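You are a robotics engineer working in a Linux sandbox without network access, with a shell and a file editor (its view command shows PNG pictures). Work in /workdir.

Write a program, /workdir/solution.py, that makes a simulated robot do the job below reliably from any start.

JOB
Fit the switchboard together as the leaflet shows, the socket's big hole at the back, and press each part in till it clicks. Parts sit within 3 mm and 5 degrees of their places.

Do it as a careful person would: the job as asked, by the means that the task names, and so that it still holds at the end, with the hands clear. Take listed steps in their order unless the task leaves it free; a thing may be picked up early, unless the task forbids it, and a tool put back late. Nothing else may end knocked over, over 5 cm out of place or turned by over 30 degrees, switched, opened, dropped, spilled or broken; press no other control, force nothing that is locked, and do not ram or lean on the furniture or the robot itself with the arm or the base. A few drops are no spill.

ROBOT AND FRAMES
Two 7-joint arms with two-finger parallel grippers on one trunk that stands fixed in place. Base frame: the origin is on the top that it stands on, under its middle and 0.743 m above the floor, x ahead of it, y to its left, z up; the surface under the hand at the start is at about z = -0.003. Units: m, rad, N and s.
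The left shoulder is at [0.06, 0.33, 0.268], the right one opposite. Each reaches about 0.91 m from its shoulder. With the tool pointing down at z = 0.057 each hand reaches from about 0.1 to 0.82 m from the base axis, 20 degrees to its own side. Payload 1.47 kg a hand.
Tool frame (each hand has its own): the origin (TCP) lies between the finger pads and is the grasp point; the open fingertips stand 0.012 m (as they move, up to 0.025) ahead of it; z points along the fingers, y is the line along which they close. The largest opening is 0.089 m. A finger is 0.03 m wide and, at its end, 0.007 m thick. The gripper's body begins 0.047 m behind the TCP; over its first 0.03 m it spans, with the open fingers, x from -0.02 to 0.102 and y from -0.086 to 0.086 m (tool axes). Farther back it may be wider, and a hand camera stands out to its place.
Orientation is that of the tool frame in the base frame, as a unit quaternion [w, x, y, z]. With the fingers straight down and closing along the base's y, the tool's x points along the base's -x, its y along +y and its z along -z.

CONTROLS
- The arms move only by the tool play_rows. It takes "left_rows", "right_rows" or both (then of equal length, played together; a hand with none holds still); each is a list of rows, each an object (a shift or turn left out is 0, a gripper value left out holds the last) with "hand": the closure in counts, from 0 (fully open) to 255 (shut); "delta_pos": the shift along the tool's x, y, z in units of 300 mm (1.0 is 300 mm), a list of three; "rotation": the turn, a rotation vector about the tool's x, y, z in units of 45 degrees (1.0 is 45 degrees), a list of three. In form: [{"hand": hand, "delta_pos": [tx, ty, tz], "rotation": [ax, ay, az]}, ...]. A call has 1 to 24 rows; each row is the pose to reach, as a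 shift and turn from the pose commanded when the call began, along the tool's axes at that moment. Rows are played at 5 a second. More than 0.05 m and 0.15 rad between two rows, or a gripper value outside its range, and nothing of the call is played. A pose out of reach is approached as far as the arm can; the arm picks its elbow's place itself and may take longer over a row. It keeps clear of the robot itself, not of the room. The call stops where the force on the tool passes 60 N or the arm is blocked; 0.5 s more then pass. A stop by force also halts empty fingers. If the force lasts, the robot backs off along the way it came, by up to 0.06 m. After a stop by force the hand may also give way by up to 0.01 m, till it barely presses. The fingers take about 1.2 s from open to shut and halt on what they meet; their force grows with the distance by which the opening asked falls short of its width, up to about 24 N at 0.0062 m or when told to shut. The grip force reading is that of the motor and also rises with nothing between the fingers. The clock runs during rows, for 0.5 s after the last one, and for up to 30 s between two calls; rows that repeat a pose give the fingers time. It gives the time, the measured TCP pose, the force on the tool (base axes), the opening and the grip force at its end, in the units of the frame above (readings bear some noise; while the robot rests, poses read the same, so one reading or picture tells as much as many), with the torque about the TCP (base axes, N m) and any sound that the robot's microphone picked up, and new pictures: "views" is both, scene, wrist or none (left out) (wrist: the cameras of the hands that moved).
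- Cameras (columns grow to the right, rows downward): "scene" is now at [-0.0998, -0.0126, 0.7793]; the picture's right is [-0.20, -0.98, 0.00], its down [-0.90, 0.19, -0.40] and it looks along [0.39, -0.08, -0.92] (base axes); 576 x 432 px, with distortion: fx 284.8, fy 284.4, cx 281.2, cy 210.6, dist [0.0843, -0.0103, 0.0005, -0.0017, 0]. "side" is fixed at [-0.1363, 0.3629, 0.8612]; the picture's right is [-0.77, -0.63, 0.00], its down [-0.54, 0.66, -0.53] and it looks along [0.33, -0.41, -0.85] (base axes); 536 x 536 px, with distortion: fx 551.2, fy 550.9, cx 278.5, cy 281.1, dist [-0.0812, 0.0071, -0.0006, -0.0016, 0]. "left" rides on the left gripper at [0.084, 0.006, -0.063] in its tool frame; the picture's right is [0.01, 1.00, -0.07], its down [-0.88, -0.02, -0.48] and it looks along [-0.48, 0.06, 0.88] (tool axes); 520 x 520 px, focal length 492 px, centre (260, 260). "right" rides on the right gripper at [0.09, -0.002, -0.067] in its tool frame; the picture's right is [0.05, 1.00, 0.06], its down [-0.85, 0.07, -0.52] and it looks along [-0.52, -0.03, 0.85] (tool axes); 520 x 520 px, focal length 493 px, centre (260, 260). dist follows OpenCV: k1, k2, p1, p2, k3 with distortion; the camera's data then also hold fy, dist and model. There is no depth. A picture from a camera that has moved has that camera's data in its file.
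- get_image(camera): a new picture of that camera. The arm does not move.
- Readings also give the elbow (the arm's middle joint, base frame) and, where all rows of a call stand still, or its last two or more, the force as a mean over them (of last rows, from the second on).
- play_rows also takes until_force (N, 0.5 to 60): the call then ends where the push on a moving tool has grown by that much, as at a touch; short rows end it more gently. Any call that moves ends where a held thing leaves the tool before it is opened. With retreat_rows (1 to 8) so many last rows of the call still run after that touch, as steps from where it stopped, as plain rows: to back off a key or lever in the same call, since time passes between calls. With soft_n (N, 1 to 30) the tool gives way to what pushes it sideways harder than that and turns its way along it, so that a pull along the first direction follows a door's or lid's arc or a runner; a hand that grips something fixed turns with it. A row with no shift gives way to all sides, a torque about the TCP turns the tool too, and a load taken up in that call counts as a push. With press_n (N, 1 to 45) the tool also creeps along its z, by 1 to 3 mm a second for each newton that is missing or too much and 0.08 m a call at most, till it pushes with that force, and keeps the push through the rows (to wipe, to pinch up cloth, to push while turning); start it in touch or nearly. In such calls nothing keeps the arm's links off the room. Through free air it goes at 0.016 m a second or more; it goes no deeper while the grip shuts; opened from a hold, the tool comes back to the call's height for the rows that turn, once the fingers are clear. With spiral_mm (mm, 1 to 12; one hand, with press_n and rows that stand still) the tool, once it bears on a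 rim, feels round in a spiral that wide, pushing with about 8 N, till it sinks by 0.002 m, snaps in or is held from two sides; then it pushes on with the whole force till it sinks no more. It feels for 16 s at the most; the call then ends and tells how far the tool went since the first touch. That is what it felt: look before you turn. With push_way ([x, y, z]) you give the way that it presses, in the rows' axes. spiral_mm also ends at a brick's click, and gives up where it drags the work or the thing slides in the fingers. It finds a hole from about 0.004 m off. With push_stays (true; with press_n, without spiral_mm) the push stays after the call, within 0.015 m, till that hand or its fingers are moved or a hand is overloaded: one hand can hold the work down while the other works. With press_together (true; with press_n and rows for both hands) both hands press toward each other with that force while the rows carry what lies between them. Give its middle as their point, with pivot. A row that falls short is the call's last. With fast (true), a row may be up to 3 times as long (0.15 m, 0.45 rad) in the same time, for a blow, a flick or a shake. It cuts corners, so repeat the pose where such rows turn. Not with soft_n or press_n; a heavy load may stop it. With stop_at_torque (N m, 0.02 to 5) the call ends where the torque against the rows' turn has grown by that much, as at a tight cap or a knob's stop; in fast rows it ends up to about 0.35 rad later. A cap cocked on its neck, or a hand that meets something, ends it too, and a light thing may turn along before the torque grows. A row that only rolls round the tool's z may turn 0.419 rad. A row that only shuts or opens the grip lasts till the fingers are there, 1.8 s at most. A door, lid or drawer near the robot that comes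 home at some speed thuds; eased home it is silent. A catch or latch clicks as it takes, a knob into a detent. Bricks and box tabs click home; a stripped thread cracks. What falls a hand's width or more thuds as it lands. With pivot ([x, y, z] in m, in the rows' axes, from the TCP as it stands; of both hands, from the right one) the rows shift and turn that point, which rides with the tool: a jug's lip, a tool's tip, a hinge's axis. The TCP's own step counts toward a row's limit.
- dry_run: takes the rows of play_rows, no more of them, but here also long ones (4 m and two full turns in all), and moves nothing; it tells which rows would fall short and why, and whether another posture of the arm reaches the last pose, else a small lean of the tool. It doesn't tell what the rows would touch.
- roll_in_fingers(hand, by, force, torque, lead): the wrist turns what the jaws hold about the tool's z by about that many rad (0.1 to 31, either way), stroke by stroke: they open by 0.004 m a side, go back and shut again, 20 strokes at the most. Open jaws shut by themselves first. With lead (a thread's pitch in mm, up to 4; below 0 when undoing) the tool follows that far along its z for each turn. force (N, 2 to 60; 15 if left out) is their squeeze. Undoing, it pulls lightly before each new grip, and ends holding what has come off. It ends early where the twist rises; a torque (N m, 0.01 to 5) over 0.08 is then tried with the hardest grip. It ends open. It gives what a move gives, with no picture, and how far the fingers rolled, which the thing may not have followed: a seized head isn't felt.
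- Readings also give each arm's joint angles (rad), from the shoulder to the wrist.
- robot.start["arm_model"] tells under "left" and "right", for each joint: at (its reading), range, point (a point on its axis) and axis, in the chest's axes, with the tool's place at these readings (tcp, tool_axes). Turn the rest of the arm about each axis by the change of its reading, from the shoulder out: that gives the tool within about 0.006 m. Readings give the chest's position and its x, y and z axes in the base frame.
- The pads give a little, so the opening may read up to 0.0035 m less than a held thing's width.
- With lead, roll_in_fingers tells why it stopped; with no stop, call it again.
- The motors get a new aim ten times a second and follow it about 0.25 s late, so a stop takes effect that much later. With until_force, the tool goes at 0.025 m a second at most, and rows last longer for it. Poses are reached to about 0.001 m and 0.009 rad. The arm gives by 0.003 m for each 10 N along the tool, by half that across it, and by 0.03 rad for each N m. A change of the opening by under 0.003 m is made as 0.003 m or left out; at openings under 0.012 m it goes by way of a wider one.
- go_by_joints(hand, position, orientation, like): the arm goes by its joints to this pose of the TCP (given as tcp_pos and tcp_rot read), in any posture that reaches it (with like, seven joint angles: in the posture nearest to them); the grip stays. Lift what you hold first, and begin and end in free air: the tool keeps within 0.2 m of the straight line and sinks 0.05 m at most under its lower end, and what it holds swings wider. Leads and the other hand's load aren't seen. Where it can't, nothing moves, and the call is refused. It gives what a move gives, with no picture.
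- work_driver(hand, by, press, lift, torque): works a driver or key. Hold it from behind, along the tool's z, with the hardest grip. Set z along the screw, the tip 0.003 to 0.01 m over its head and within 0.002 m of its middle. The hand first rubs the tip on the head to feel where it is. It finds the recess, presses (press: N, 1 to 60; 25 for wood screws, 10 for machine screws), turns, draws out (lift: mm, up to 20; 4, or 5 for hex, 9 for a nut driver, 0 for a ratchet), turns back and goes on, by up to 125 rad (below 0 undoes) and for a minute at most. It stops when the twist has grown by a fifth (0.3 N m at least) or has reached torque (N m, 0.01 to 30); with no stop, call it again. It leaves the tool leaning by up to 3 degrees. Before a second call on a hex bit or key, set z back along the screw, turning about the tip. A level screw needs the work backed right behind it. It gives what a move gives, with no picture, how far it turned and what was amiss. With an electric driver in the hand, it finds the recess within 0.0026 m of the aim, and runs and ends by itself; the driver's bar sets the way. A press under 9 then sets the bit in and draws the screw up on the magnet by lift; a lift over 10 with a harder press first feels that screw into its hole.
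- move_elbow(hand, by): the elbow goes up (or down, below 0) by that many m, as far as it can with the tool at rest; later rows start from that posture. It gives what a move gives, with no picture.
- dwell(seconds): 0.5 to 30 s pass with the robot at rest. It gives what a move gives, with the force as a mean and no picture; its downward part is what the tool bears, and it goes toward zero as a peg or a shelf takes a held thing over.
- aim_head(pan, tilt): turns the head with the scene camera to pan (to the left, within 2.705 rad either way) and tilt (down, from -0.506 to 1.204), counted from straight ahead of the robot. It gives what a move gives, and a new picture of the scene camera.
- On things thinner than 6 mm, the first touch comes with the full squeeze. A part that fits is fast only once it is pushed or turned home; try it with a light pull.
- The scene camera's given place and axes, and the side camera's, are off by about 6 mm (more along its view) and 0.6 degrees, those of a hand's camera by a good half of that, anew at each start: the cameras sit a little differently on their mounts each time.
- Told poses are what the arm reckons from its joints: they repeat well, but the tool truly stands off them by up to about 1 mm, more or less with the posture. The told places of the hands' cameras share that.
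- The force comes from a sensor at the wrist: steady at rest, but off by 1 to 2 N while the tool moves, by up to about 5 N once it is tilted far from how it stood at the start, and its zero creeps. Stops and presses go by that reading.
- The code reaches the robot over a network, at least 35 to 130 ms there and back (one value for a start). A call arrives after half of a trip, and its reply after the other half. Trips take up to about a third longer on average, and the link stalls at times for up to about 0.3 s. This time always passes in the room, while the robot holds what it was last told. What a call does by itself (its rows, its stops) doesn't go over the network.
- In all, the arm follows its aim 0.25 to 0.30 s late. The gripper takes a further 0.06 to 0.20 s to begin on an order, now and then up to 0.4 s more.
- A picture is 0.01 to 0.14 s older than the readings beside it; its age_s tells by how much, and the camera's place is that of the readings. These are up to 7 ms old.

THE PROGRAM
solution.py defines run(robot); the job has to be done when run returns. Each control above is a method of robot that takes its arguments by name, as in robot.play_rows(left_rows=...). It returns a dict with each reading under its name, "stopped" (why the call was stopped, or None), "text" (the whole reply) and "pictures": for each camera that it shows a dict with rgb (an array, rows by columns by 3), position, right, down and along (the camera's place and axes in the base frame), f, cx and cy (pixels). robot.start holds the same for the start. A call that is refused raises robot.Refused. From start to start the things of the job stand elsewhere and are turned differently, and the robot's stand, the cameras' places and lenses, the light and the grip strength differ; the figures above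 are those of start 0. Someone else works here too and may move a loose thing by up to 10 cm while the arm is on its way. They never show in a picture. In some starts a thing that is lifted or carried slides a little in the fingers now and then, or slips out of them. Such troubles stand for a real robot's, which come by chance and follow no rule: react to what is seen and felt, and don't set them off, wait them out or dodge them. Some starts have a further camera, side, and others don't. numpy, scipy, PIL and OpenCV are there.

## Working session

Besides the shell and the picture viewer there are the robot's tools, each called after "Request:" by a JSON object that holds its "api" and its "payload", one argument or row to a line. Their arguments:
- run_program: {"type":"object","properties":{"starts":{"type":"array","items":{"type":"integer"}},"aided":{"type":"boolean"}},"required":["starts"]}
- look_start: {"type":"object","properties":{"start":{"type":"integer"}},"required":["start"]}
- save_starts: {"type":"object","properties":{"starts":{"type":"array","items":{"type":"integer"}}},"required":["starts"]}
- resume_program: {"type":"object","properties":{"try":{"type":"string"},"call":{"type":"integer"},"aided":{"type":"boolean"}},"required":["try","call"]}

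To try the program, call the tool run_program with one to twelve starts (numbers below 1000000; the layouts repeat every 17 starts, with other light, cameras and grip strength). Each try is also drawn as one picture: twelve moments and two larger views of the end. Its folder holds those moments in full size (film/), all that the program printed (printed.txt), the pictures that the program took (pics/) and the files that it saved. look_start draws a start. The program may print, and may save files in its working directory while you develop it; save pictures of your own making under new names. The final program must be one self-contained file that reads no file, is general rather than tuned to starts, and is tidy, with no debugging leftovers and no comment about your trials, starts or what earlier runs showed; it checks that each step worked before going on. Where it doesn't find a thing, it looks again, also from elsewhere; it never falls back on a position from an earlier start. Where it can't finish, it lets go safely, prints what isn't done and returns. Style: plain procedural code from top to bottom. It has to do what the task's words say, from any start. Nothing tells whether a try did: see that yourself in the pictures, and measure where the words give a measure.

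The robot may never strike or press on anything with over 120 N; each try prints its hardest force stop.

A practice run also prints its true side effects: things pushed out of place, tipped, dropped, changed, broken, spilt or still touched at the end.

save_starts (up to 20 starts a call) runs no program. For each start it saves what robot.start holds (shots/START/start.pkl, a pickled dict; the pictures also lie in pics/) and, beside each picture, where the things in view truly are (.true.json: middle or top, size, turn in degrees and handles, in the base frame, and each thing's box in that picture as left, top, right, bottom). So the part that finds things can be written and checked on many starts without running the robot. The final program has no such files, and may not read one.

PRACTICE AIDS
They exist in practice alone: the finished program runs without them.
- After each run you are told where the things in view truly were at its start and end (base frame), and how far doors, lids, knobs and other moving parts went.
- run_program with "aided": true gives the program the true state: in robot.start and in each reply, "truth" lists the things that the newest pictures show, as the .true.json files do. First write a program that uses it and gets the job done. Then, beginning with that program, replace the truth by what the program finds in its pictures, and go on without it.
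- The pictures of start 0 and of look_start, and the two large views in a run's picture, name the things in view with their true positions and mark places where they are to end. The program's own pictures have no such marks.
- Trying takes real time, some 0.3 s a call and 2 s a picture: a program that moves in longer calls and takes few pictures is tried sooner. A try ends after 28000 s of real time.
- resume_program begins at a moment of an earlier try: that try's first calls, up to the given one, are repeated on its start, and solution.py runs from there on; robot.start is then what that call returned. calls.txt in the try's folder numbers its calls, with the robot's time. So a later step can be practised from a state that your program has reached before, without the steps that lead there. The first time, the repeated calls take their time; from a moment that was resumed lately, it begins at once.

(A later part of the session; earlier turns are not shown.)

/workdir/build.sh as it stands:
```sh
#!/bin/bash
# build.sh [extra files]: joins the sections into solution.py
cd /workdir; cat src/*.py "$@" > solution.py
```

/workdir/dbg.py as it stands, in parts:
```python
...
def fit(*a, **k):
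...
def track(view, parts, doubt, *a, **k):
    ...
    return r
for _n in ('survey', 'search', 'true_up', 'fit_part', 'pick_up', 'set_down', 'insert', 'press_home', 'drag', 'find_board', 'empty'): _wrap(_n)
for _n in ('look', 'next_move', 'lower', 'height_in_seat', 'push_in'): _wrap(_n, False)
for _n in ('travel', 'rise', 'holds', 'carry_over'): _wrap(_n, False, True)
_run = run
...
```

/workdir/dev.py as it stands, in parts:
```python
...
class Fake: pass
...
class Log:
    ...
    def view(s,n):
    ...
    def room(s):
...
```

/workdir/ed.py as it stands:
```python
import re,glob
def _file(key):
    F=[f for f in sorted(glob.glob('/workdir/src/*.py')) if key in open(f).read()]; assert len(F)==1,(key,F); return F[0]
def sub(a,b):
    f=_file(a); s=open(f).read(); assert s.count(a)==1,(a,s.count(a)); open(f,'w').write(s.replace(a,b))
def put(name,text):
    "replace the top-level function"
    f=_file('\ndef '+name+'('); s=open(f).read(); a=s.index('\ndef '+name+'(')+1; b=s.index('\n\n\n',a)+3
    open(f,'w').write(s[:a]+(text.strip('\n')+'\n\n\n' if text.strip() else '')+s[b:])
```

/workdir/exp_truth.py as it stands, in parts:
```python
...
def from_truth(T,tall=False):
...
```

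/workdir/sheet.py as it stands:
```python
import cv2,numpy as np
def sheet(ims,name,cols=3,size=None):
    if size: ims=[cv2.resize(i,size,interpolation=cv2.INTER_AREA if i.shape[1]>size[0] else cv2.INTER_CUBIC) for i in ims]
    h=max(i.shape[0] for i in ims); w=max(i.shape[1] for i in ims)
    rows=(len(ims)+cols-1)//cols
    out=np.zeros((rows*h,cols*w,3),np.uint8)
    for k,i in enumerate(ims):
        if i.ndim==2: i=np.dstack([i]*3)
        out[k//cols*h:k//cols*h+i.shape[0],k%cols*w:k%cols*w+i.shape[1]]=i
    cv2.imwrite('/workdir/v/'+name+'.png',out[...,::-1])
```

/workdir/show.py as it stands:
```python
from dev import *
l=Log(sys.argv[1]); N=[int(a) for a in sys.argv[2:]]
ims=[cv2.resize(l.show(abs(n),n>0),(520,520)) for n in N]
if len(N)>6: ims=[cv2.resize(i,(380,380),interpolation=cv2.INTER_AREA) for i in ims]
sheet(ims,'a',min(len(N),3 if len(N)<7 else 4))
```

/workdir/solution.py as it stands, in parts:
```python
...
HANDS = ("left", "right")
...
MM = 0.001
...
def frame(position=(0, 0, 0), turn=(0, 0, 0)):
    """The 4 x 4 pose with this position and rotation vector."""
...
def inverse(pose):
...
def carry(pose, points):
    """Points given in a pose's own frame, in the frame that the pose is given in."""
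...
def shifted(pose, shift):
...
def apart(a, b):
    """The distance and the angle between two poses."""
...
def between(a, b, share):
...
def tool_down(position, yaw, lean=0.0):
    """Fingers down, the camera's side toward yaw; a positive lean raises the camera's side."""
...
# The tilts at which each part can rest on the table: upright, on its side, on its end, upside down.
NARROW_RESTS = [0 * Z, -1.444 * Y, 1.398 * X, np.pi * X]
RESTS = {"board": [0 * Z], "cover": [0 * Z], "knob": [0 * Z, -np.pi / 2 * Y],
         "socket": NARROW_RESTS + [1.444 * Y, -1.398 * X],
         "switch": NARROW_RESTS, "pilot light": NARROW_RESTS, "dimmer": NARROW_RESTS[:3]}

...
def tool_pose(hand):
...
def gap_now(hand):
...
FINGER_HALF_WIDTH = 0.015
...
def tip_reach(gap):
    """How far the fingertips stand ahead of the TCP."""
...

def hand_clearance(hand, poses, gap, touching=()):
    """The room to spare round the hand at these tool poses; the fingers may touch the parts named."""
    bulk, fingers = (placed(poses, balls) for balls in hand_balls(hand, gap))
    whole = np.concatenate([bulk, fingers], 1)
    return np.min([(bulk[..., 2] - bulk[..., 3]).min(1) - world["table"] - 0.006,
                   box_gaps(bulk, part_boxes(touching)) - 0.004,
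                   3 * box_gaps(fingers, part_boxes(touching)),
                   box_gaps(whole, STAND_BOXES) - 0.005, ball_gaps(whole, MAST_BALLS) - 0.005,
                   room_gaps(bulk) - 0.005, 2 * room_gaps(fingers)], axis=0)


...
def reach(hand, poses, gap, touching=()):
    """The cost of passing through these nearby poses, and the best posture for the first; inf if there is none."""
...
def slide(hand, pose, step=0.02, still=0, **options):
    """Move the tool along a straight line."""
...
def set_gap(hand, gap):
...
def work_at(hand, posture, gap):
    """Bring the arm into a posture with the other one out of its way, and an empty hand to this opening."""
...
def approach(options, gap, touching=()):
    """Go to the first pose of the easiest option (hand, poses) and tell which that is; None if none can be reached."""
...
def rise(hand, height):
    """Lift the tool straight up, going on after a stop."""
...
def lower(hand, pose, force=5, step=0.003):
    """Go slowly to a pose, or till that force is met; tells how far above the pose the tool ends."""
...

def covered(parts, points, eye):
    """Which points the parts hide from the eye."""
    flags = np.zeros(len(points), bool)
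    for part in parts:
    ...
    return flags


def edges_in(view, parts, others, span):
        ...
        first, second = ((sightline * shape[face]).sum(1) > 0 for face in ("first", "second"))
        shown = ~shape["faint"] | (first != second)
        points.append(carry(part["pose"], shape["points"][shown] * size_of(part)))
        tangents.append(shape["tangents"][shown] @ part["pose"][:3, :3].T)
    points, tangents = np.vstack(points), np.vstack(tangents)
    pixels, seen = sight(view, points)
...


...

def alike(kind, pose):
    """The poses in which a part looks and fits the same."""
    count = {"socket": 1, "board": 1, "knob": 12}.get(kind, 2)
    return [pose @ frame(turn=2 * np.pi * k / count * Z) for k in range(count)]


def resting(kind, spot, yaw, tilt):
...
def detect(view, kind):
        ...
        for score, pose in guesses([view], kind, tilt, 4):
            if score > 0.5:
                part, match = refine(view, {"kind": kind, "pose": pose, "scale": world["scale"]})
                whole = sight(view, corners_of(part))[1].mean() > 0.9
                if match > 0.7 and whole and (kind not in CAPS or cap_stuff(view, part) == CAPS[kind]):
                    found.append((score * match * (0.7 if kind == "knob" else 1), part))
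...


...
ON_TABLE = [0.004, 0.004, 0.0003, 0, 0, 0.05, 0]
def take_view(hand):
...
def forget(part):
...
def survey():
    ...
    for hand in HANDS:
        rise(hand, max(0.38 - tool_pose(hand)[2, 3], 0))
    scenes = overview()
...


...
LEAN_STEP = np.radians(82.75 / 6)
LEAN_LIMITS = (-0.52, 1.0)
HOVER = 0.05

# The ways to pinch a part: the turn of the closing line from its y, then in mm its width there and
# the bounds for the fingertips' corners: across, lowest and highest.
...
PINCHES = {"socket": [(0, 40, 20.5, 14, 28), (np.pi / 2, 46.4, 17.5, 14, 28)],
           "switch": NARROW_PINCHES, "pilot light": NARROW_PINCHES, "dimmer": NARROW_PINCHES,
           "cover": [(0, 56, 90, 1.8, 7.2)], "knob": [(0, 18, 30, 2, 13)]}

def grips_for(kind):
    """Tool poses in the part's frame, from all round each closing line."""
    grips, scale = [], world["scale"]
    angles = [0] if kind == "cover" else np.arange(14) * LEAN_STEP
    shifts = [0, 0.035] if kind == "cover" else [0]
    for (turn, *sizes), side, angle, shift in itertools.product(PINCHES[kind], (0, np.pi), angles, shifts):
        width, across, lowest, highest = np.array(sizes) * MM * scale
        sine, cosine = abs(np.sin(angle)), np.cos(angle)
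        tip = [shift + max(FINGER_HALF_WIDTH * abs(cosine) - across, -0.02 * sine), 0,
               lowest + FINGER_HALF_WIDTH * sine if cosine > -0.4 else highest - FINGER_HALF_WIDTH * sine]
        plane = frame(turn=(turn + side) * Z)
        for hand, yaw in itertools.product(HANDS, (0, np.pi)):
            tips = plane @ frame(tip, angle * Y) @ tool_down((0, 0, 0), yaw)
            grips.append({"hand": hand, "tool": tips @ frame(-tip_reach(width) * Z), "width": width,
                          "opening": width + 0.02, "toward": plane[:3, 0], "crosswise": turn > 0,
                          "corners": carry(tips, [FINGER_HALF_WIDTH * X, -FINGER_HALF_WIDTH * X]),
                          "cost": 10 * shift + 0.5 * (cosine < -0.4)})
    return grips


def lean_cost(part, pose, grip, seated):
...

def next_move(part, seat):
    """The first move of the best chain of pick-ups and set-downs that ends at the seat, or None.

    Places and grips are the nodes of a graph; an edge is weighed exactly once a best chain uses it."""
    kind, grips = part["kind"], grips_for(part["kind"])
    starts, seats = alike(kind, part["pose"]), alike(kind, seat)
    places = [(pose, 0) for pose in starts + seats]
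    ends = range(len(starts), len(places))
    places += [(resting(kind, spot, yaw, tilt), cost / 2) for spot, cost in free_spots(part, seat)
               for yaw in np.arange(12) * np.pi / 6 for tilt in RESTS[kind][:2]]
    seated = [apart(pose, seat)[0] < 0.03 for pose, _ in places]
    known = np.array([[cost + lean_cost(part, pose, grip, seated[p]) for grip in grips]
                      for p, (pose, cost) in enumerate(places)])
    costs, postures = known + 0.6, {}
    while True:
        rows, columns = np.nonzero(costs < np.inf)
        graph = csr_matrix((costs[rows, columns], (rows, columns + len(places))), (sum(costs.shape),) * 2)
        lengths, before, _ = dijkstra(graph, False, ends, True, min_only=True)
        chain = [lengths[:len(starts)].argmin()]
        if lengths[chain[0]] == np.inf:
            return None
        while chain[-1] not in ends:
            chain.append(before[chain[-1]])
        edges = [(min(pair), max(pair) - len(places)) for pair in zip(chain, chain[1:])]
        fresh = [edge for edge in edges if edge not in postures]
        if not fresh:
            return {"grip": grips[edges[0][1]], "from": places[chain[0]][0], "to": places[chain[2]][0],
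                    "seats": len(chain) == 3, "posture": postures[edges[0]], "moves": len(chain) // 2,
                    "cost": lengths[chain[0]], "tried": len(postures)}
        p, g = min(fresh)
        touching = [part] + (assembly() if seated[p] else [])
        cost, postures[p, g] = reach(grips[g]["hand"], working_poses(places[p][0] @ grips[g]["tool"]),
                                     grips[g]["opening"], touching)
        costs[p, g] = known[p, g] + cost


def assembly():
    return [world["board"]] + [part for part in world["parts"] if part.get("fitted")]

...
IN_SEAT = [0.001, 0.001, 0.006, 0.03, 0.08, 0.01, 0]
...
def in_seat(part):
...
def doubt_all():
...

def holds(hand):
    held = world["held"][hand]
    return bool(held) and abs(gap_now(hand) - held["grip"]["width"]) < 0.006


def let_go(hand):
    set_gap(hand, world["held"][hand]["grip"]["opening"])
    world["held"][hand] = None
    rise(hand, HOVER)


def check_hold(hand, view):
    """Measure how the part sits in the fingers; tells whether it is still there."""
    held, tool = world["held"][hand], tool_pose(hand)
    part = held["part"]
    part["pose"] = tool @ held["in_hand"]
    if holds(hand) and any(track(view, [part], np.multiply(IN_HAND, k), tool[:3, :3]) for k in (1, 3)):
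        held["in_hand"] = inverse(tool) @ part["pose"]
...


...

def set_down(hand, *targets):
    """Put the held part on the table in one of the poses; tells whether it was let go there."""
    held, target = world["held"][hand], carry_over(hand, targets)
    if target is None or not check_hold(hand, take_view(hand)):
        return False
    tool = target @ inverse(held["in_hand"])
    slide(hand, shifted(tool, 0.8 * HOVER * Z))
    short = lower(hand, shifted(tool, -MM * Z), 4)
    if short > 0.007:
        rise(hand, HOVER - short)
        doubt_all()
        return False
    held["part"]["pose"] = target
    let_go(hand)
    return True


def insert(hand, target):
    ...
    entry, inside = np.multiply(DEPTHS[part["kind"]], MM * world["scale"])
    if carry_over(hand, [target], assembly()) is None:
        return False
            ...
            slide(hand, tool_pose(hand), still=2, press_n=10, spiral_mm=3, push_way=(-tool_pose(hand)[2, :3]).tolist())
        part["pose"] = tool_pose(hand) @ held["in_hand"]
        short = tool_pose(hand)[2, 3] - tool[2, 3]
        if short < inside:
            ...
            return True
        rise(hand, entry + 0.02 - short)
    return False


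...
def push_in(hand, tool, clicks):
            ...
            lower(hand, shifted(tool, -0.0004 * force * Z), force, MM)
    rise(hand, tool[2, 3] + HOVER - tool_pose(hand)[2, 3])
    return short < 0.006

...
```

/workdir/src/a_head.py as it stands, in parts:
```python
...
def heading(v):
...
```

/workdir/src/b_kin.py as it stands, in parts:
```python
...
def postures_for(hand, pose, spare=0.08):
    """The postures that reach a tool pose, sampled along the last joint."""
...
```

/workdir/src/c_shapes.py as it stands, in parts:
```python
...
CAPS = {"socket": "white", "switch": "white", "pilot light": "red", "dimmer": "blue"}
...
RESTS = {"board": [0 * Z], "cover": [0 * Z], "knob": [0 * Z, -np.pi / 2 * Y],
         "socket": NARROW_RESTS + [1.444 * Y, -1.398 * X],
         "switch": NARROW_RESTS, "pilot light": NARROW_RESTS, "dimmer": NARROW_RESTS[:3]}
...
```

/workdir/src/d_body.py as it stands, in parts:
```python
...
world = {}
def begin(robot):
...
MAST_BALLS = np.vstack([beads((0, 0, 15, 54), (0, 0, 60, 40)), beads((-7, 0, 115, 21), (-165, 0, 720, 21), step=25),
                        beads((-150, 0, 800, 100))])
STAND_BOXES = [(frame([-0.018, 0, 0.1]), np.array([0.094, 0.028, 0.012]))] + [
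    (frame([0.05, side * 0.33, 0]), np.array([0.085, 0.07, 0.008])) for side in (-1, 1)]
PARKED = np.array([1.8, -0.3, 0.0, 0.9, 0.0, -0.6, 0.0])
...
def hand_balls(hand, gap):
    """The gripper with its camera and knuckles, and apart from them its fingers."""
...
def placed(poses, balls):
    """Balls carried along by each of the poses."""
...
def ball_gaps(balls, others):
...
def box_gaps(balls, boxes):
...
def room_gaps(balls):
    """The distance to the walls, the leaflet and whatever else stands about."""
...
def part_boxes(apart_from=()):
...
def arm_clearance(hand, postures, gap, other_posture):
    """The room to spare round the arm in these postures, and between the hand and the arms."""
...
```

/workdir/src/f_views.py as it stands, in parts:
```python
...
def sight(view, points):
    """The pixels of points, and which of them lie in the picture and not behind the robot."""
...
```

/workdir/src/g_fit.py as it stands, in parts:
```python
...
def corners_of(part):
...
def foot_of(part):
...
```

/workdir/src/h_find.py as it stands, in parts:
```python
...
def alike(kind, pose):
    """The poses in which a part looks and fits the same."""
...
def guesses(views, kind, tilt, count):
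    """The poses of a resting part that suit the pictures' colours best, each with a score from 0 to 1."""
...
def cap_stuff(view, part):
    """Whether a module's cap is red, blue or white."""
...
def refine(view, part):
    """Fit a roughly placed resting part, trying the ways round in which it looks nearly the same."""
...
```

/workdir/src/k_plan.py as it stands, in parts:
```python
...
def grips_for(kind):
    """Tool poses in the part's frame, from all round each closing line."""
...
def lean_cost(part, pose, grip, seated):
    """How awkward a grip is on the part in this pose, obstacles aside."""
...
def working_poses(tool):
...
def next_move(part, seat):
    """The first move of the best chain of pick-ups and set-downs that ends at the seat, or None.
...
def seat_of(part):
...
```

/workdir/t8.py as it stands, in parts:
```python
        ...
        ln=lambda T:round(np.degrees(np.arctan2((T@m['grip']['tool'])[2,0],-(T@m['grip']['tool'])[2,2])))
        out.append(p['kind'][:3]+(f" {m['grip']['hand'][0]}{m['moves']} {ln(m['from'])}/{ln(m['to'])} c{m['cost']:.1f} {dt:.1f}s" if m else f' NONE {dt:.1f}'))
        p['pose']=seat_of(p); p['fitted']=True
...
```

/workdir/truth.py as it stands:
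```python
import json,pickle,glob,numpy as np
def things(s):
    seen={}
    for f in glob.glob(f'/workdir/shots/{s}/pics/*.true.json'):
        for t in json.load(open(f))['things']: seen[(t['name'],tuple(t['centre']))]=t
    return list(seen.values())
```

View /workdir/v/a.png

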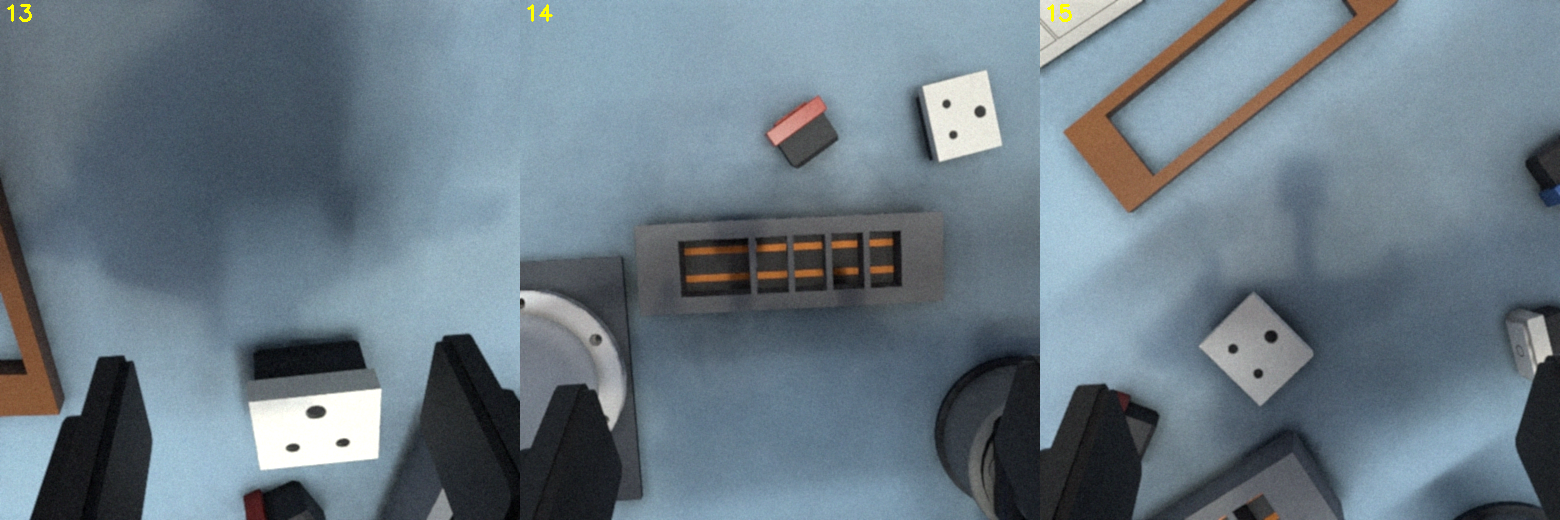

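```bash
cd /workdir && sed -n '/fit_part(socket/,$p' runs/011_start3/log.txt | cut -c1-150 | grep -v "holds\|empty" | sed -n '17,40p'; cat > t13.py <<'EOF'
from dev import *
l=Log(sys.argv[1]); kind=sys.argv[2]
for n in map(int,sys.argv[3:]):
    v=l.view(n)
    for i,tilt in enumerate(RESTS[kind]):
        for score,pose in guesses([v],kind,tilt,4):
            if score>0.45:
                p,m=refine(v,dict(kind=kind,pose=pose,scale=world['scale']))
                print(n,i,'%.2f %.2f'%(score,m),foot_of(p),'%.3f'%(p['scale']/world['scale']),sight(v,corners_of(p))[1].mean(),kind in CAPS and cap_stuff(v,p))
EOF
python t13.py 011_start3 socket 14 15 16
```

```text
[60 126]     look([ 0.18   0.13  -0.004], 0.3000, [4]) -> view16
[60 126]     track v16 pilot light 1 m0.79 mm [-0.1  0.1 -0.1] deg [ 0.  -0.  -0.2] 
[60 126]     adopt soc:[0.218 0.042]/0.79/0
[60 126]   search -> True
[60 126]   next_move(socket, [0.1331 0.1991 0.0077]) -> move(right n1 w47 lean 0/0 to [0.133 0.199])
[60 126]   pick_up(socket, move(right n1 w47 lean 0/0 to [0.133 0.199]))
[64 133]     track v17 socket 1 m0.79 mm [-0.3 -0.2 -0. ] deg [0.  0.  0.1] 
[66 138]     lower(right, [0.2177 0.0416 0.0326]) -> -0.0000
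[68 142]     ! play_rows {} stopped in row 5 (right hand): the held thing left  [0.2173, 0.0414, 0.083] [0.0, 0.2, -0.1] 0.0348 
[69 143]   pick_up -> False
[71 146]   find_board()
[75 150]     look([ 0.133  0.152 -0.004], 0.3500) -> view18
[75 150]     track v18 board 1 m0.78 mm [0.2 0.1 0.1] deg [ 0.  0. -0.] 
[75 150]   find_board -> True
[75 150]   search({}, 0.3000, 3)
[78 154]     look([ 0.22   0.05  -0.004], 0.3000, [4]) -> view19
[78 154]     track v19 pilot light 1 m0.86 mm [-0.2  0.1 -0.1] deg [-0. -0.  0.] 
[78 154]     adopt soc:[0.216 0.072]/0.74/82
[78 154]   search -> True
[78 154]   next_move(socket, [0.1333 0.1992 0.0077]) -> move(right n2 w40 lean -28/55 to [0.25 0.04])
[78 154]   pick_up(socket, move(right n2 w40 lean -28/55 to [0.25 0.04]))
[82 164]     track v20 socket 1 m0.38 mm [-7.8 11.8  0.1] deg [ 0.  -0.  -0.2] FAIL
[82 164]   pick_up -> False
[82 164]   find_board()
14 0 0.92 0.96 [ 0.2178  0.0419 -0.0044] 1.003 1.0 white
14 0 0.72 0.23 [ 0.1293  0.0594 -0.0044] 1.000 1.0 white
14 0 0.71 0.37 [ 0.2376  0.0518 -0.0044] 1.003 1.0 white
14 0 0.68 0.21 [ 0.1167  0.0726 -0.0044] 0.999 1.0 white
14 1 0.82 0.41 [ 0.2131  0.0691 -0.0044] 0.999 1.0 white
14 1 0.73 0.77 [ 0.212   0.1423 -0.0044] 0.978 1.0 red
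14 1 0.72 0.27 [ 0.2179  0.0436 -0.0044] 1.000 1.0 white
14 1 0.69 0.52 [ 0.1335  0.0884 -0.0044] 0.996 1.0 white
14 2 0.86 0.35 [ 0.2145  0.0496 -0.0044] 0.999 1.0 white
14 2 0.72 0.34 [ 0.1274  0.0888 -0.0044] 1.000 1.0 white
14 2 0.70 0.45 [ 0.1404  0.2182 -0.0044] 0.998 1.0 white
14 2 0.68 0.61 [ 0.215   0.1387 -0.0044] 0.990 1.0 red
14 3 0.77 0.36 [ 0.2148  0.14   -0.0044] 0.990 1.0 white
14 3 0.68 0.59 [ 0.2191  0.038  -0.0044] 1.017 1.0 blue
14 3 0.63 0.32 [ 0.1399  0.0771 -0.0044] 1.000 1.0 white
14 3 0.61 0.23 [ 0.2185  0.0829 -0.0044] 0.999 1.0 white
14 4 0.85 0.32 [ 0.2103  0.0508 -0.0044] 0.998 1.0 white
14 4 0.69 0.24 [ 0.132   0.0815 -0.0044] 1.000 1.0 white
14 4 0.66 0.27 [ 0.213   0.137  -0.0044] 0.998 1.0 red
14 4 0.64 0.39 [ 0.1491  0.1367 -0.0044] 1.000 1.0 white
14 5 0.88 0.27 [ 0.2158  0.0511 -0.0044] 0.997 1.0 white
14 5 0.73 0.38 [ 0.1291  0.0858 -0.0044] 0.992 1.0 white
14 5 0.70 0.55 [ 0.2159  0.1357 -0.0044] 0.999 1.0 red
14 5 0.65 0.43 [ 0.1376  0.2181 -0.0044] 1.008 1.0 white
15 0 0.85 0.91 [ 0.2176  0.0415 -0.0044] 1.006 1.0 white
15 0 0.80 0.28 [ 0.1392  0.0727 -0.0044] 1.000 0.9207317073170732 white
15 0 0.67 0.51 [ 0.1239 -0.1063 -0.0044] 0.999 0.03048780487804878 white
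15 0 0.67 0.55 [ 0.4337  0.0391 -0.0044] 1.004 0.042682926829268296 white
15 1 0.78 0.34 [ 0.2218  0.0451 -0.0044] 1.001 1.0 white
15 1 0.76 0.19 [ 0.1456  0.0628 -0.0044] 0.998 0.9939024390243902 white
15 1 0.71 0.28 [ 0.151  -0.0972 -0.0044] 1.001 0.573170731707317 white
15 1 0.69 0.32 [ 0.1679  0.0853 -0.0044] 0.997 0.9939024390243902 white
15 2 0.82 0.26 [ 0.228   0.041  -0.0044] 0.992 1.0 white
15 2 0.77 0.31 [ 0.1403  0.0526 -0.0044] 0.999 0.9878048780487805 white
15 2 0.69 0.29 [ 0.1298 -0.1013 -0.0044] 0.999 0.24390243902439024 white
15 2 0.65 0.19 [ 0.1477  0.1081 -0.0044] 1.000 0.8292682926829268 white
15 3 0.68 0.43 [ 0.2196  0.042  -0.0044] 1.005 1.0 white
15 3 0.66 0.17 [ 0.1314  0.0835 -0.0044] 1.002 0.9573170731707317 white
15 3 0.65 0.16 [ 0.1726  0.0497 -0.0044] 0.999 1.0 white
15 3 0.63 0.13 [ 0.244   0.0099 -0.0044] 0.999 1.0 white
15 4 0.84 0.27 [ 0.233   0.038  -0.0044] 1.001 1.0 white
15 4 0.82 0.37 [ 0.2105  0.0398 -0.0044] 0.995 1.0 white
15 4 0.79 0.24 [ 0.1511  0.0503 -0.0044] 0.999 0.9939024390243902 white
15 4 0.74 0.32 [ 0.1679  0.0851 -0.0044] 0.997 0.9939024390243902 white
15 5 0.81 0.18 [ 0.1571  0.0747 -0.0044] 1.000 1.0 white
15 5 0.80 0.25 [ 0.22    0.0333 -0.0044] 1.000 1.0 white
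15 5 0.77 0.37 [ 0.1646  0.0897 -0.0044] 0.997 0.9939024390243902 white
15 5 0.71 0.19 [ 0.1319  0.0621 -0.0044] 0.999 0.9695121951219512 white
16 0 0.90 0.89 [ 0.2179  0.0418 -0.0044] 1.004 1.0 white
16 0 0.72 0.20 [ 0.1231  0.0574 -0.0044] 0.997 1.0 white
16 0 0.67 0.21 [ 0.2328  0.0552 -0.0044] 1.002 1.0 white
16 0 0.67 0.24 [ 0.1521  0.0786 -0.0044] 1.000 1.0 white
16 1 0.80 0.43 [ 0.2116  0.067  -0.0044] 1.001 1.0 white
16 1 0.78 0.48 [ 0.1354  0.0869 -0.0044] 0.992 1.0 white
16 1 0.78 0.54 [ 0.2128  0.139  -0.0044] 0.998 1.0 red
16 1 0.75 0.34 [ 0.122   0.1319 -0.0044] 0.999 1.0 white
16 2 0.81 0.45 [ 0.2189  0.0452 -0.0044] 1.014 1.0 white
16 2 0.78 0.40 [ 0.1299  0.0851 -0.0044] 0.994 1.0 white
16 2 0.71 0.21 [ 0.1271  0.1303 -0.0044] 0.998 1.0 white
16 2 0.66 0.44 [ 0.1318  0.1784 -0.0044] 0.992 1.0 white
16 3 0.80 0.29 [ 0.212   0.1357 -0.0044] 0.999 1.0 white
16 3 0.71 0.19 [ 0.1345  0.1367 -0.0044] 1.000 1.0 white
16 3 0.71 0.33 [ 0.1343  0.0828 -0.0044] 1.004 1.0 white
16 3 0.69 0.25 [ 0.2199  0.0471 -0.0044] 1.003 1.0 white
16 4 0.83 0.48 [ 0.1354  0.0869 -0.0044] 0.992 1.0 white
16 4 0.82 0.24 [ 0.2125  0.05   -0.0044] 1.001 1.0 white
16 4 0.74 0.34 [ 0.1219  0.1246 -0.0044] 1.000 1.0 white
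16 4 0.73 0.38 [ 0.1347  0.1544 -0.0044] 1.002 1.0 white
16 5 0.88 0.37 [ 0.2179  0.0511 -0.0044] 1.000 1.0 white
16 5 0.78 0.20 [ 0.1391  0.0806 -0.0044] 1.000 1.0 white
16 5 0.76 0.40 [ 0.119   0.1281 -0.0044] 1.003 1.0 white
16 5 0.74 0.48 [ 0.1317  0.1517 -0.0044] 0.993 1.0 white
```

```bash
cd /workdir && sed -i 's/^                print(n,i/                if m>.55: print(n,i/' t13.py; sed -n '/fit_part(socket/,$p' runs/011_start3/log.txt | cut -c1-130 | grep "adopt\|next_move\|socket 1" | tail -n +9 | head -12; python t13.py 011_start3 socket 19; python show.py 011_start3 17 -19 20
```

```text
[78 154]   next_move(socket, [0.1333 0.1992 0.0077]) -> move(right n2 w40 lean -28/55 to [0.25 0.04])
[82 164]     track v20 socket 1 m0.38 mm [-7.8 11.8  0.1] deg [ 0.  -0.  -0.2] FAIL
[89 173]     adopt soc:[0.212 0.072]/0.68/80
[89 173]   next_move(socket, [0.1329 0.199  0.0077]) -> None
[95 183]     adopt soc:[0.211 0.072]/0.67/80
[95 183]   next_move(socket, [0.1329 0.199  0.0077]) -> None
[101 193]     adopt soc:[0.211 0.072]/0.67/80
[101 193]   next_move(socket, [0.1329 0.1991 0.0077]) -> None
[107 204]     adopt soc:[0.211 0.072]/0.66/80
[107 204]   next_move(socket, [0.1331 0.1992 0.0077]) -> None
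[113 214]     adopt soc:[0.211 0.072]/0.67/80
[113 214]   next_move(socket, [0.1329 0.1991 0.0077]) -> None
19 1 0.95 0.70 [ 0.2153  0.0716 -0.0044] 0.995 1.0 white
19 2 0.96 0.71 [ 0.2115  0.0723 -0.0044] 1.005 1.0 white
19 4 0.96 0.74 [ 0.2156  0.0719 -0.0044] 0.978 1.0 white
19 5 0.96 0.70 [ 0.2115  0.0722 -0.0044] 1.002 1.0 white
```

View /workdir/v/a.png

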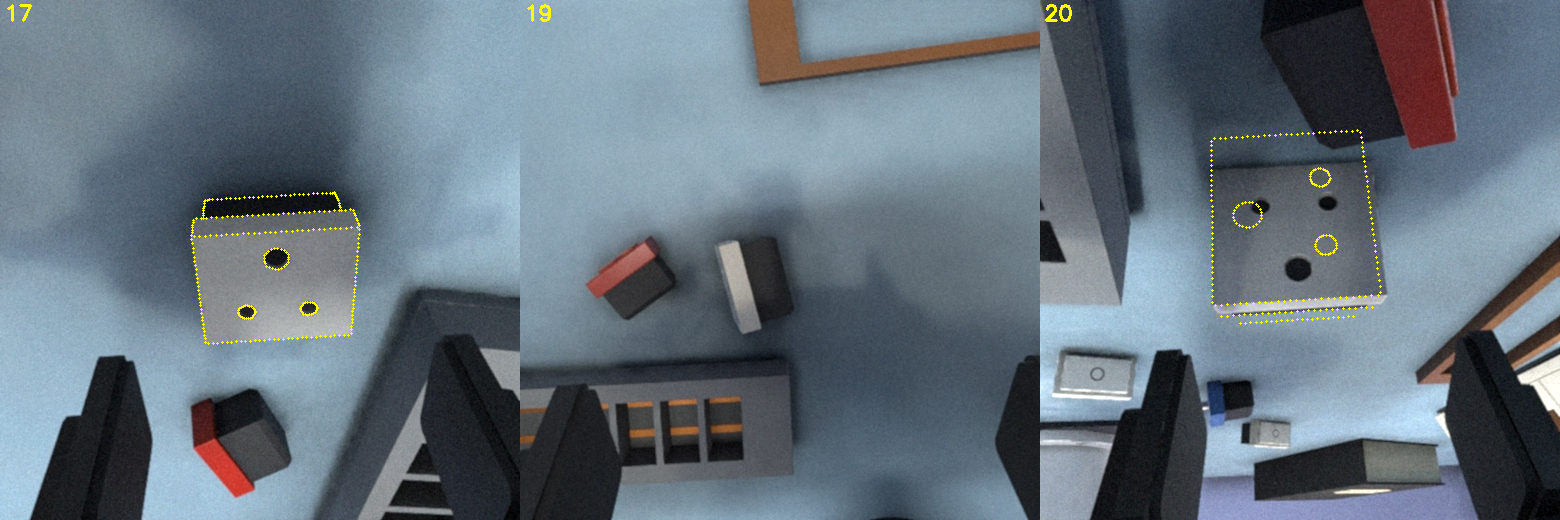

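```bash
cd /workdir && export OMP_NUM_THREADS=1 && cat >> dev.py <<'EOF'
def why(part,top=5):
    out=[]
    for pose in alike(part['kind'],part['pose']):
        for g in grips_for(part['kind']):
            if lean_cost(part,pose,g,False)==np.inf: continue
            T=pose@g['tool']; h=g['hand']; gap=g['opening']; rows=[]
            for P in working_poses(T):
                bulk,fing=(placed(P[None],b) for b in hand_balls(h,gap)); whole=np.concatenate([bulk,fing],1); Q=postures_for(h,P)
                rows.append([box_gaps(bulk,part_boxes([part]))[0]-.004,box_gaps(fing,part_boxes([part]))[0],box_gaps(whole,STAND_BOXES)[0]-.005,ball_gaps(whole,MAST_BALLS)[0]-.005,room_gaps(whole)[0]-.005,arm_clearance(h,Q,gap,PARKED).max() if len(Q) else -1])
            rows=np.array(rows); out.append((rows.min(),h,round(g['width']*1000),round(np.degrees(np.arctan2(T[2,0],-T[2,2]))),round(np.degrees(heading(T[:,0]))),(rows*1000).round().clip(-99,99).astype(int).tolist()))
    for o in sorted(out,key=lambda o:-o[0])[:top]: print('   ',*o[1:])
EOF
cat > t14.py <<'EOF'
from dev import *
for s in (7,8,16):
    r=Fake(); r.start=pickle.load(open(f'shots/{s}/start.pkl','rb')); begin(r); from_truth(things(s),True)
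    for p in world['parts'][1:]:
        if not next_move(p,seat_of(p)): print(s,p['kind'],foot_of(p),'cap toward',round(np.degrees(heading(p['pose'][:,2])))); why(p)
        p['pose']=seat_of(p); p['fitted']=True
l=Log('011_start3'); l.view(23); l.room(); p=world['parts'][1]; print(foot_of(p)); why(p)
EOF
python t14.py
```

```text
7 switch [ 0.089 -0.003 -0.003] cap toward 55
    left 42 55 -125 [[34, 58, -5, 17, 99, 59], [-6, 35, 24, 2, 99, 33]]
    right 42 55 -125 [[34, 58, -5, 17, 99, 56], [-6, 35, 28, 2, 99, 33]]
    left 42 55 -125 [[34, 58, -5, 17, 99, 59], [-6, 35, 24, 2, 99, 33]]
    right 42 55 -125 [[34, 58, -5, 17, 99, 56], [-6, 35, 28, 2, 99, 33]]
    left 42 41 -125 [[61, 62, -8, 16, 99, 63], [16, 37, 15, 2, 99, 64]]
8 switch [ 0.116 -0.218 -0.009] cap toward 172
    left 41 -28 -8 [[67, 58, 34, 99, 99, 7], [31, 44, -7, 99, 99, 7]]
    right 41 -28 -8 [[67, 58, 34, 99, 99, 7], [31, 44, -7, 99, 99, 7]]
    left 41 28 172 [[67, 58, 34, 99, 99, 7], [31, 44, -7, 99, 99, 7]]
    right 41 28 172 [[67, 58, 34, 99, 99, 7], [31, 44, -7, 99, 99, 7]]
    left 41 -28 -8 [[67, 58, 34, 99, 99, 7], [31, 44, -7, 99, 99, 7]]
16 switch [ 0.082 -0.076 -0.009] cap toward 45
    left 39 -28 -135 [[75, 59, 4, 15, 99, 58], [35, 38, 11, -6, 99, 57]]
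    right 39 -28 -135 [[75, 59, 4, 15, 99, 60], [35, 38, 11, -6, 99, 63]]
    left 39 28 45 [[75, 59, 4, 15, 99, 54], [35, 38, 11, -6, 99, 55]]
    right 39 28 45 [[75, 59, 4, 15, 99, 60], [35, 38, 11, -6, 99, 63]]
    left 39 -28 -135 [[75, 59, 4, 15, 99, 58], [35, 38, 11, -6, 99, 57]]
[ 0.2115  0.0719 -0.0044]
    left 47 30 101 [[53, 27, 57, 99, 99, 64], [5, 2, 57, 92, 99, 64]]
    right 47 30 101 [[53, 27, 57, 99, 99, 64], [5, 2, 57, 92, 99, 64]]
    left 47 -16 -79 [[55, 27, 58, 99, 99, 65], [5, 1, 56, 95, 99, 65]]
    right 47 -16 -79 [[55, 27, 58, 99, 99, 63], [5, 1, 56, 95, 99, 64]]
    left 47 16 101 [[55, 27, 58, 99, 99, 64], [5, 1, 56, 95, 99, 65]]
```

```bash
cd /workdir && export OMP_NUM_THREADS=1 && python - <<'EOF'
from ed import *
# socket holes count only while it stands upright
sub('''        shown = ~shape["faint"] | (first != second)
''','''        shown = ~shape["faint"] | (first != second)
        if is_toppled_socket(part):
            shown &= np.abs(shape["points"][:, :2]).max(1) > 0.015
''')
sub('''def covered(parts, points, eye):''','''def is_toppled_socket(part):
    """Which way round a socket is can be told for certain only while it stands upright."""
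    return part["kind"] == "socket" and part["pose"][2, 2] < 0.9


def covered(parts, points, eye):''')
sub('''         "socket": NARROW_RESTS + [1.444 * Y, -1.398 * X],
         "switch": NARROW_RESTS, "pilot light": NARROW_RESTS, "dimmer": NARROW_RESTS[:3]}''','''         "socket": MODULE_RESTS, "switch": MODULE_RESTS, "pilot light": MODULE_RESTS, "dimmer": MODULE_RESTS[:3]}''')
sub('NARROW_RESTS = [','MODULE_RESTS = [')
put('alike','''
def alike(kind, pose):
    """The poses in which a part looks and fits the same."""
    count = {"socket": 1 + is_toppled_socket({"kind": kind, "pose": pose}), "board": 1, "knob": 12}.get(kind, 2)
    return [pose @ frame(turn=2 * np.pi * k / count * Z) for k in range(count)]
''')
sub('''                if match > 0.7 and whole and (kind not in CAPS or cap_stuff(view, part) == CAPS[kind]):''','''                sure = match > max(0.64, 0.56 / score) and sight(view, corners_of(part))[1].mean() > 0.9
                if sure and (kind not in CAPS or cap_stuff(view, part) == CAPS[kind]):''')
sub('''                whole = sight(view, corners_of(part))[1].mean() > 0.9
''','')
sub('''            if score > 0.5:
''','''            if score > 0.58:
''')
put('hand_clearance','''
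def hand_clearance(hand, poses, gap, touching=()):
    """The room to spare round the hand at these tool poses; the fingers may touch the parts named."""
    bulk, fingers = (placed(poses, balls) for balls in hand_balls(hand, gap))
    from_bulk, from_fingers = (np.min([box_gaps(balls, part_boxes(touching) + STAND_BOXES), room_gaps(balls),
                                       ball_gaps(balls, MAST_BALLS)], axis=0) for balls in (bulk, fingers))
    over_table = (bulk[..., 2] - bulk[..., 3]).min(1) - world["table"]
    return np.min([over_table - 0.006, from_bulk - 0.004, 3 * from_fingers], axis=0)
''')
put('grips_for','''
def grips_for(kind):
    """Tool poses in the part's frame, from all round each closing line, with a roomy and a tight opening."""
    grips, scale = [], world["scale"]
    angles = [0] if kind == "cover" else np.arange(14) * LEAN_STEP
    shifts = [0, 0.035] if kind == "cover" else [0]
    for (turn, *sizes), side, angle, shift in itertools.product(PINCHES[kind], (0, np.pi), angles, shifts):
        width, across, lowest, highest = np.array(sizes) * MM * scale
        sine, cosine = abs(np.sin(angle)), np.cos(angle)
        tip = [shift + max(FINGER_HALF_WIDTH * abs(cosine) - across, -0.02 * sine), 0,
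               lowest + FINGER_HALF_WIDTH * sine if cosine > -0.4 else highest - FINGER_HALF_WIDTH * sine]
        plane = frame(turn=(turn + side) * Z)
        for hand, yaw, (play, cost) in itertools.product(HANDS, (0, np.pi), ((0.02, 0), (0.009, 1))):
            tips = plane @ frame(tip, angle * Y) @ tool_down((0, 0, 0), yaw)
            grips.append({"hand": hand, "tool": tips @ frame(-tip_reach(width) * Z), "width": width,
                          "opening": width + play, "toward": plane[:3, 0],
                          "corners": carry(tips, [FINGER_HALF_WIDTH * X, -FINGER_HALF_WIDTH * X]),
                          "cost": cost + 30 * shift + 0.5 * (cosine < -0.4)})
    return grips
''')
put('working_poses','''
def working_poses(tool, upright=True):
    """The pose from which the tool comes, straight above or partly back along the fingers, and the pose itself."""
    return [shifted(tool, HOVER * (Z if upright else 0.5 * (Z - tool[:3, 2]))), tool]
''')
put('next_move','''
def next_move(part, seat):
    """The first move of the best chain of pick-ups and set-downs that ends at the seat, or None.

    Places and grips are the nodes of a graph; an edge is weighed exactly once a best chain uses it."""
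    kind, grips = part["kind"], grips_for(part["kind"])
    tilts = [(tilt, 0) for tilt in RESTS[kind]] + [(TIPPING, 2)] * (kind in CAPS)
    starts = [(pose, 0) for pose in alike(kind, part["pose"])]
    stages = [(resting(kind, spot, yaw, tilt), cost / 2 + extra)
              for spot, cost in free_spots(part, seat) for yaw in COMPASS for tilt, extra in tilts]
    goals = [(pose, 0) for pose in alike(kind, seat)]
    if is_toppled_socket(part):
        goals = [(pose, cost) for pose, cost in stages if pose[2, 2] > 0.9]
    places, ends = starts + goals + stages, range(len(starts), len(starts + goals))
    seated = [apart(pose, seat)[0] < 0.03 for pose, _ in places]
    known = np.array([[cost + lean_cost(part, pose, grip, seated[p]) for grip in grips]
                      for p, (pose, cost) in enumerate(places)])
    costs, postures = known + 0.6, {}
    while goals:
        rows, columns = np.nonzero(costs < np.inf)
        graph = csr_matrix((costs[rows, columns], (rows, columns + len(places))), (sum(costs.shape),) * 2)
        lengths, before, _ = dijkstra(graph, False, ends, True, min_only=True)
        chain = [lengths[:len(starts)].argmin()]
        if lengths[chain[0]] == np.inf:
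            break
        while chain[-1] not in ends:
            chain.append(before[chain[-1]])
        edges = [(min(pair), max(pair) - len(places)) for pair in zip(chain, chain[1:])]
        fresh = [edge for edge in edges if edge not in postures]
        if not fresh:
            return {"grip": grips[edges[0][1]], "from": places[chain[0]][0], "to": places[chain[2]][0],
                    "seats": seated[chain[2]], "posture": postures[edges[0]], "moves": len(chain) // 2}
        p, g = min(fresh)
        cost, postures[p, g] = reach(grips[g]["hand"], working_poses(places[p][0] @ grips[g]["tool"], seated[p]),
                                     grips[g]["opening"], [part] + assembly() * int(seated[p]))
        costs[p, g] = known[p, g] + cost
    return None
''')
sub('HOVER = 0.05\n','''HOVER = 0.05
TIPPING = -1.93 * Y  # a module that is let go at this tilt falls onto its side
''')
put('rise','''
def withdraw(hand, pose):
    """Move the tool away from the work, going on after a stop."""
    return any(not slide(hand, pose, 0.012)["stopped"] for _ in range(3))
''')
sub('rise(hand, max(0.38 - tool_pose(hand)[2, 3], 0))','withdraw(hand, shifted(tool_pose(hand), max(0.38 - tool_pose(hand)[2, 3], 0) * Z))')
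put('let_go','''
def let_go(hand):
    held, world["held"][hand] = world["held"][hand], None
    set_gap(hand, held["grip"]["opening"])
    withdraw(hand, working_poses(tool_pose(hand), in_seat(held["part"]))[0])
''')
put('pick_up','''
def is_right_way_round(view, part):
    turned = dict(part, pose=part["pose"] @ frame(turn=np.pi * Z))
    return len(alike(part["kind"], part["pose"])) > 1 or fit([view], [part], ON_TABLE)[1] > fit([view], [turned], ON_TABLE)[1]


def pick_up(part, move):
    """Take a part from where it rests; tells whether the hand has it."""
    grip, hand = move["grip"], move["grip"]["hand"]
    part["pose"] = move["from"]
    if not work_at(hand, move["posture"], grip["opening"]):
        return False
    view, axes = take_view(hand), world["board"]["pose"][:3, :3]
    if not (track(view, [part], IN_SEAT if in_seat(part) else ON_TABLE, axes) and is_right_way_round(view, part)):
        forget(part)
        return False
    hover, tool = working_poses(part["pose"] @ grip["tool"], in_seat(part))
    slide(hand, between(hover, tool, 0.15))
    if lower(hand, tool) > 0.004:
        doubt_all()
    else:
        set_gap(hand, grip["width"] - 0.012)
        world["held"][hand] = {"part": part, "grip": grip, "in_hand": inverse(tool_pose(hand)) @ part["pose"]}
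    return withdraw(hand, hover) and holds(hand)
''')
put('carry_over','''
def carry_over(hand, targets, seated):
    """Bring the held part over one of the poses and tell which; None if that fails."""
    held = world["held"][hand]
    options = [(hand, working_poses(target @ inverse(held["in_hand"]), seated)) for target in targets]
    chosen = approach(options, held["grip"]["opening"], assembly() * seated)
    return chosen[1][1] @ held["in_hand"] if chosen and holds(hand) else None
''')
put('set_down','''
def set_down(hand, *targets):
    """Put the held part on the table in one of the poses; tells whether it was let go there."""
    held, target = world["held"][hand], carry_over(hand, targets, False)
    if target is None or not check_hold(hand, take_view(hand)):
        return False
    hover, tool = working_poses(shifted(target, -MM * Z) @ inverse(held["in_hand"]), False)
    slide(hand, between(hover, tool, 0.15))
    if lower(hand, tool, 4) > 0.007:
        withdraw(hand, hover)
        doubt_all()
        return False
    held["part"]["pose"] = target
    let_go(hand)
    return True
''')
sub('carry_over(hand, [target], assembly())','carry_over(hand, [target], True)')
sub('        rise(hand, entry + 0.02 - short)','        withdraw(hand, shifted(tool, (entry + 0.02) * Z))')
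sub('    rise(hand, tool[2, 3] + HOVER - tool_pose(hand)[2, 3])','    withdraw(hand, shifted(tool, HOVER * Z))')
# a held part rides with the tool for as long as the fingers feel it
put('holds','')
put('call','''
def holds(hand):
    held = world["held"][hand]
    return bool(held) and abs(gap_now(hand) - held["grip"]["width"]) < 0.006


def call(control, **arguments):
    """Use one of the robot's controls, and keep up with its readings, the clicks and what the hands carry."""
    reply = getattr(world["robot"], control)(**arguments)
    carrying = [hand for hand in HANDS if holds(hand)]
    world["now"].update(reply)
    world["clicks"] += any(sound in str(reply.get("heard")) for sound in ("snap", "click"))
    for hand in carrying:
        world["held"][hand]["part"]["pose"] = tool_pose(hand) @ world["held"][hand]["in_hand"]
    return reply
''')
sub('''    part["pose"] = tool @ held["in_hand"]
    if holds''','''    if holds''')
sub('''        part["pose"] = tool_pose(hand) @ held["in_hand"]
        short =''','''        short =''')
EOF
sed -i "s/ c{m\['cost'\]:.1f}//" t8.py; python t8.py | cut -c1-200; sed -i "s/for _n in ('travel', 'rise', 'holds', 'carry_over')/for _n in ('travel', 'withdraw', 'carry_over', 'is_right_way_round')/; s/, 'empty')/)/" dbg.py; ./build.sh dbg.py && python -c "import solution"; python -m pyflakes solution.py 2>&1 | head
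```

```text
0 soc l1 0/0 0.5s | swi r1 -28/55 0.5s | swi r2 14/14 0.7s | pil r1 -28/55 0.5s | dim r1 -28/55 0.4s | cov r1 0/0 0.0s | kno r1 0/0 0.1s
1 soc r1 -28/-28 0.7s | swi r2 0/0 0.6s | swi r1 -28/55 0.5s | pil r2 0/0 0.6s | dim r1 -28/55 0.4s | cov r1 0/0 0.1s | kno l1 14/14 0.5s
2 soc l1 0/0 0.6s | swi l1 -28/55 0.6s | swi r1 -28/55 0.5s | pil l1 55/-28 0.5s | dim r1 55/-28 0.4s | cov l1 0/0 0.1s | kno l1 0/0 0.3s
3 soc r1 0/0 0.5s | swi r2 0/0 0.6s | swi r1 55/-28 0.5s | pil l2 -28/55 0.6s | dim l1 55/-28 0.4s | cov r1 0/0 0.1s | kno l1 -28/-28 1.0s
4 soc r1 14/14 0.6s | swi r1 55/-28 0.5s | swi l2 0/0 0.6s | pil r2 0/0 0.6s | dim r2 0/0 0.4s | cov r1 0/0 0.0s | kno l1 0/0 0.2s
5 soc r1 0/0 0.5s | swi r2 0/0 0.6s | swi l1 -28/55 0.5s | pil r2 0/0 0.7s | dim l1 55/-28 0.4s | cov r1 0/0 0.0s | kno l1 -14/-14 0.4s
6 soc l1 14/14 0.7s | swi l1 55/-28 0.5s | swi r1 55/-28 0.5s | pil r1 -28/55 0.5s | dim r1 -28/55 0.4s | cov r1 0/0 0.0s | kno l1 0/0 0.2s
7 soc r1 0/0 0.5s | swi r2 41/41 0.6s | swi r1 55/-28 0.5s | pil l1 -28/55 0.5s | dim r2 0/0 0.5s | cov r1 0/0 0.0s | kno r1 0/0 0.1s
8 soc l1 28/28 0.7s | swi r2 -28/55 0.7s | swi l2 -28/-28 0.8s | pil l2 -28/55 0.6s | dim r2 0/0 0.5s | cov l1 0/0 0.2s | kno l1 0/0 0.2s
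9 soc r1 -28/-28 0.7s | swi r2 14/14 0.6s | swi r1 55/-28 0.5s | pil l1 -28/55 0.5s | dim r1 55/-28 0.4s | cov r1 0/0 0.0s | kno r1 0/0 0.1s
10 soc l1 -14/-14 0.6s | swi r2 -14/-14 0.6s | swi l1 55/-28 0.5s | pil r2 28/28 0.6s | dim r1 55/-28 0.4s | cov r1 0/0 0.0s | kno r1 0/0 0.1s
11 soc l1 0/0 0.5s | swi r2 14/14 0.6s | swi r2 0/0 0.6s | pil r1 55/-28 0.5s | dim r1 55/-28 0.4s | cov r1 0/0 0.0s | kno l1 0/0 0.2s
12 soc r1 0/0 0.5s | swi l1 -28/55 0.6s | swi l1 -28/55 0.6s | pil l1 55/-28 0.6s | dim l2 -28/55 0.5s | cov r1 0/0 0.0s | kno r1 0/0 0.2s
13 soc l1 0/0 0.5s | swi r2 0/0 0.6s | swi l1 55/-28 0.5s | pil l1 55/-28 0.5s | dim l1 55/-28 0.4s | cov l1 0/0 0.0s | kno l1 0/0 0.2s
14 soc l1 0/0 0.5s | swi r2 0/0 0.6s | swi l1 55/-28 0.5s | pil l1 55/-28 0.6s | dim l1 55/-28 0.4s | cov r1 0/0 0.0s | kno l1 0/0 0.2s
15 soc r1 0/0 0.5s | swi r1 55/-28 0.5s | swi r2 0/0 0.6s | pil r1 -28/55 0.5s | dim r1 55/-28 0.4s | cov r1 0/0 0.0s | kno r1 0/0 0.1s
16 soc r1 -14/-14 0.6s | swi NONE 0.6 | swi r1 55/-28 0.5s | pil r1 -28/55 0.6s | dim l1 55/-28 0.4s | cov r1 0/0 0.0s | kno r1 0/0 0.1s
python3.13: No module named pyflakes
```

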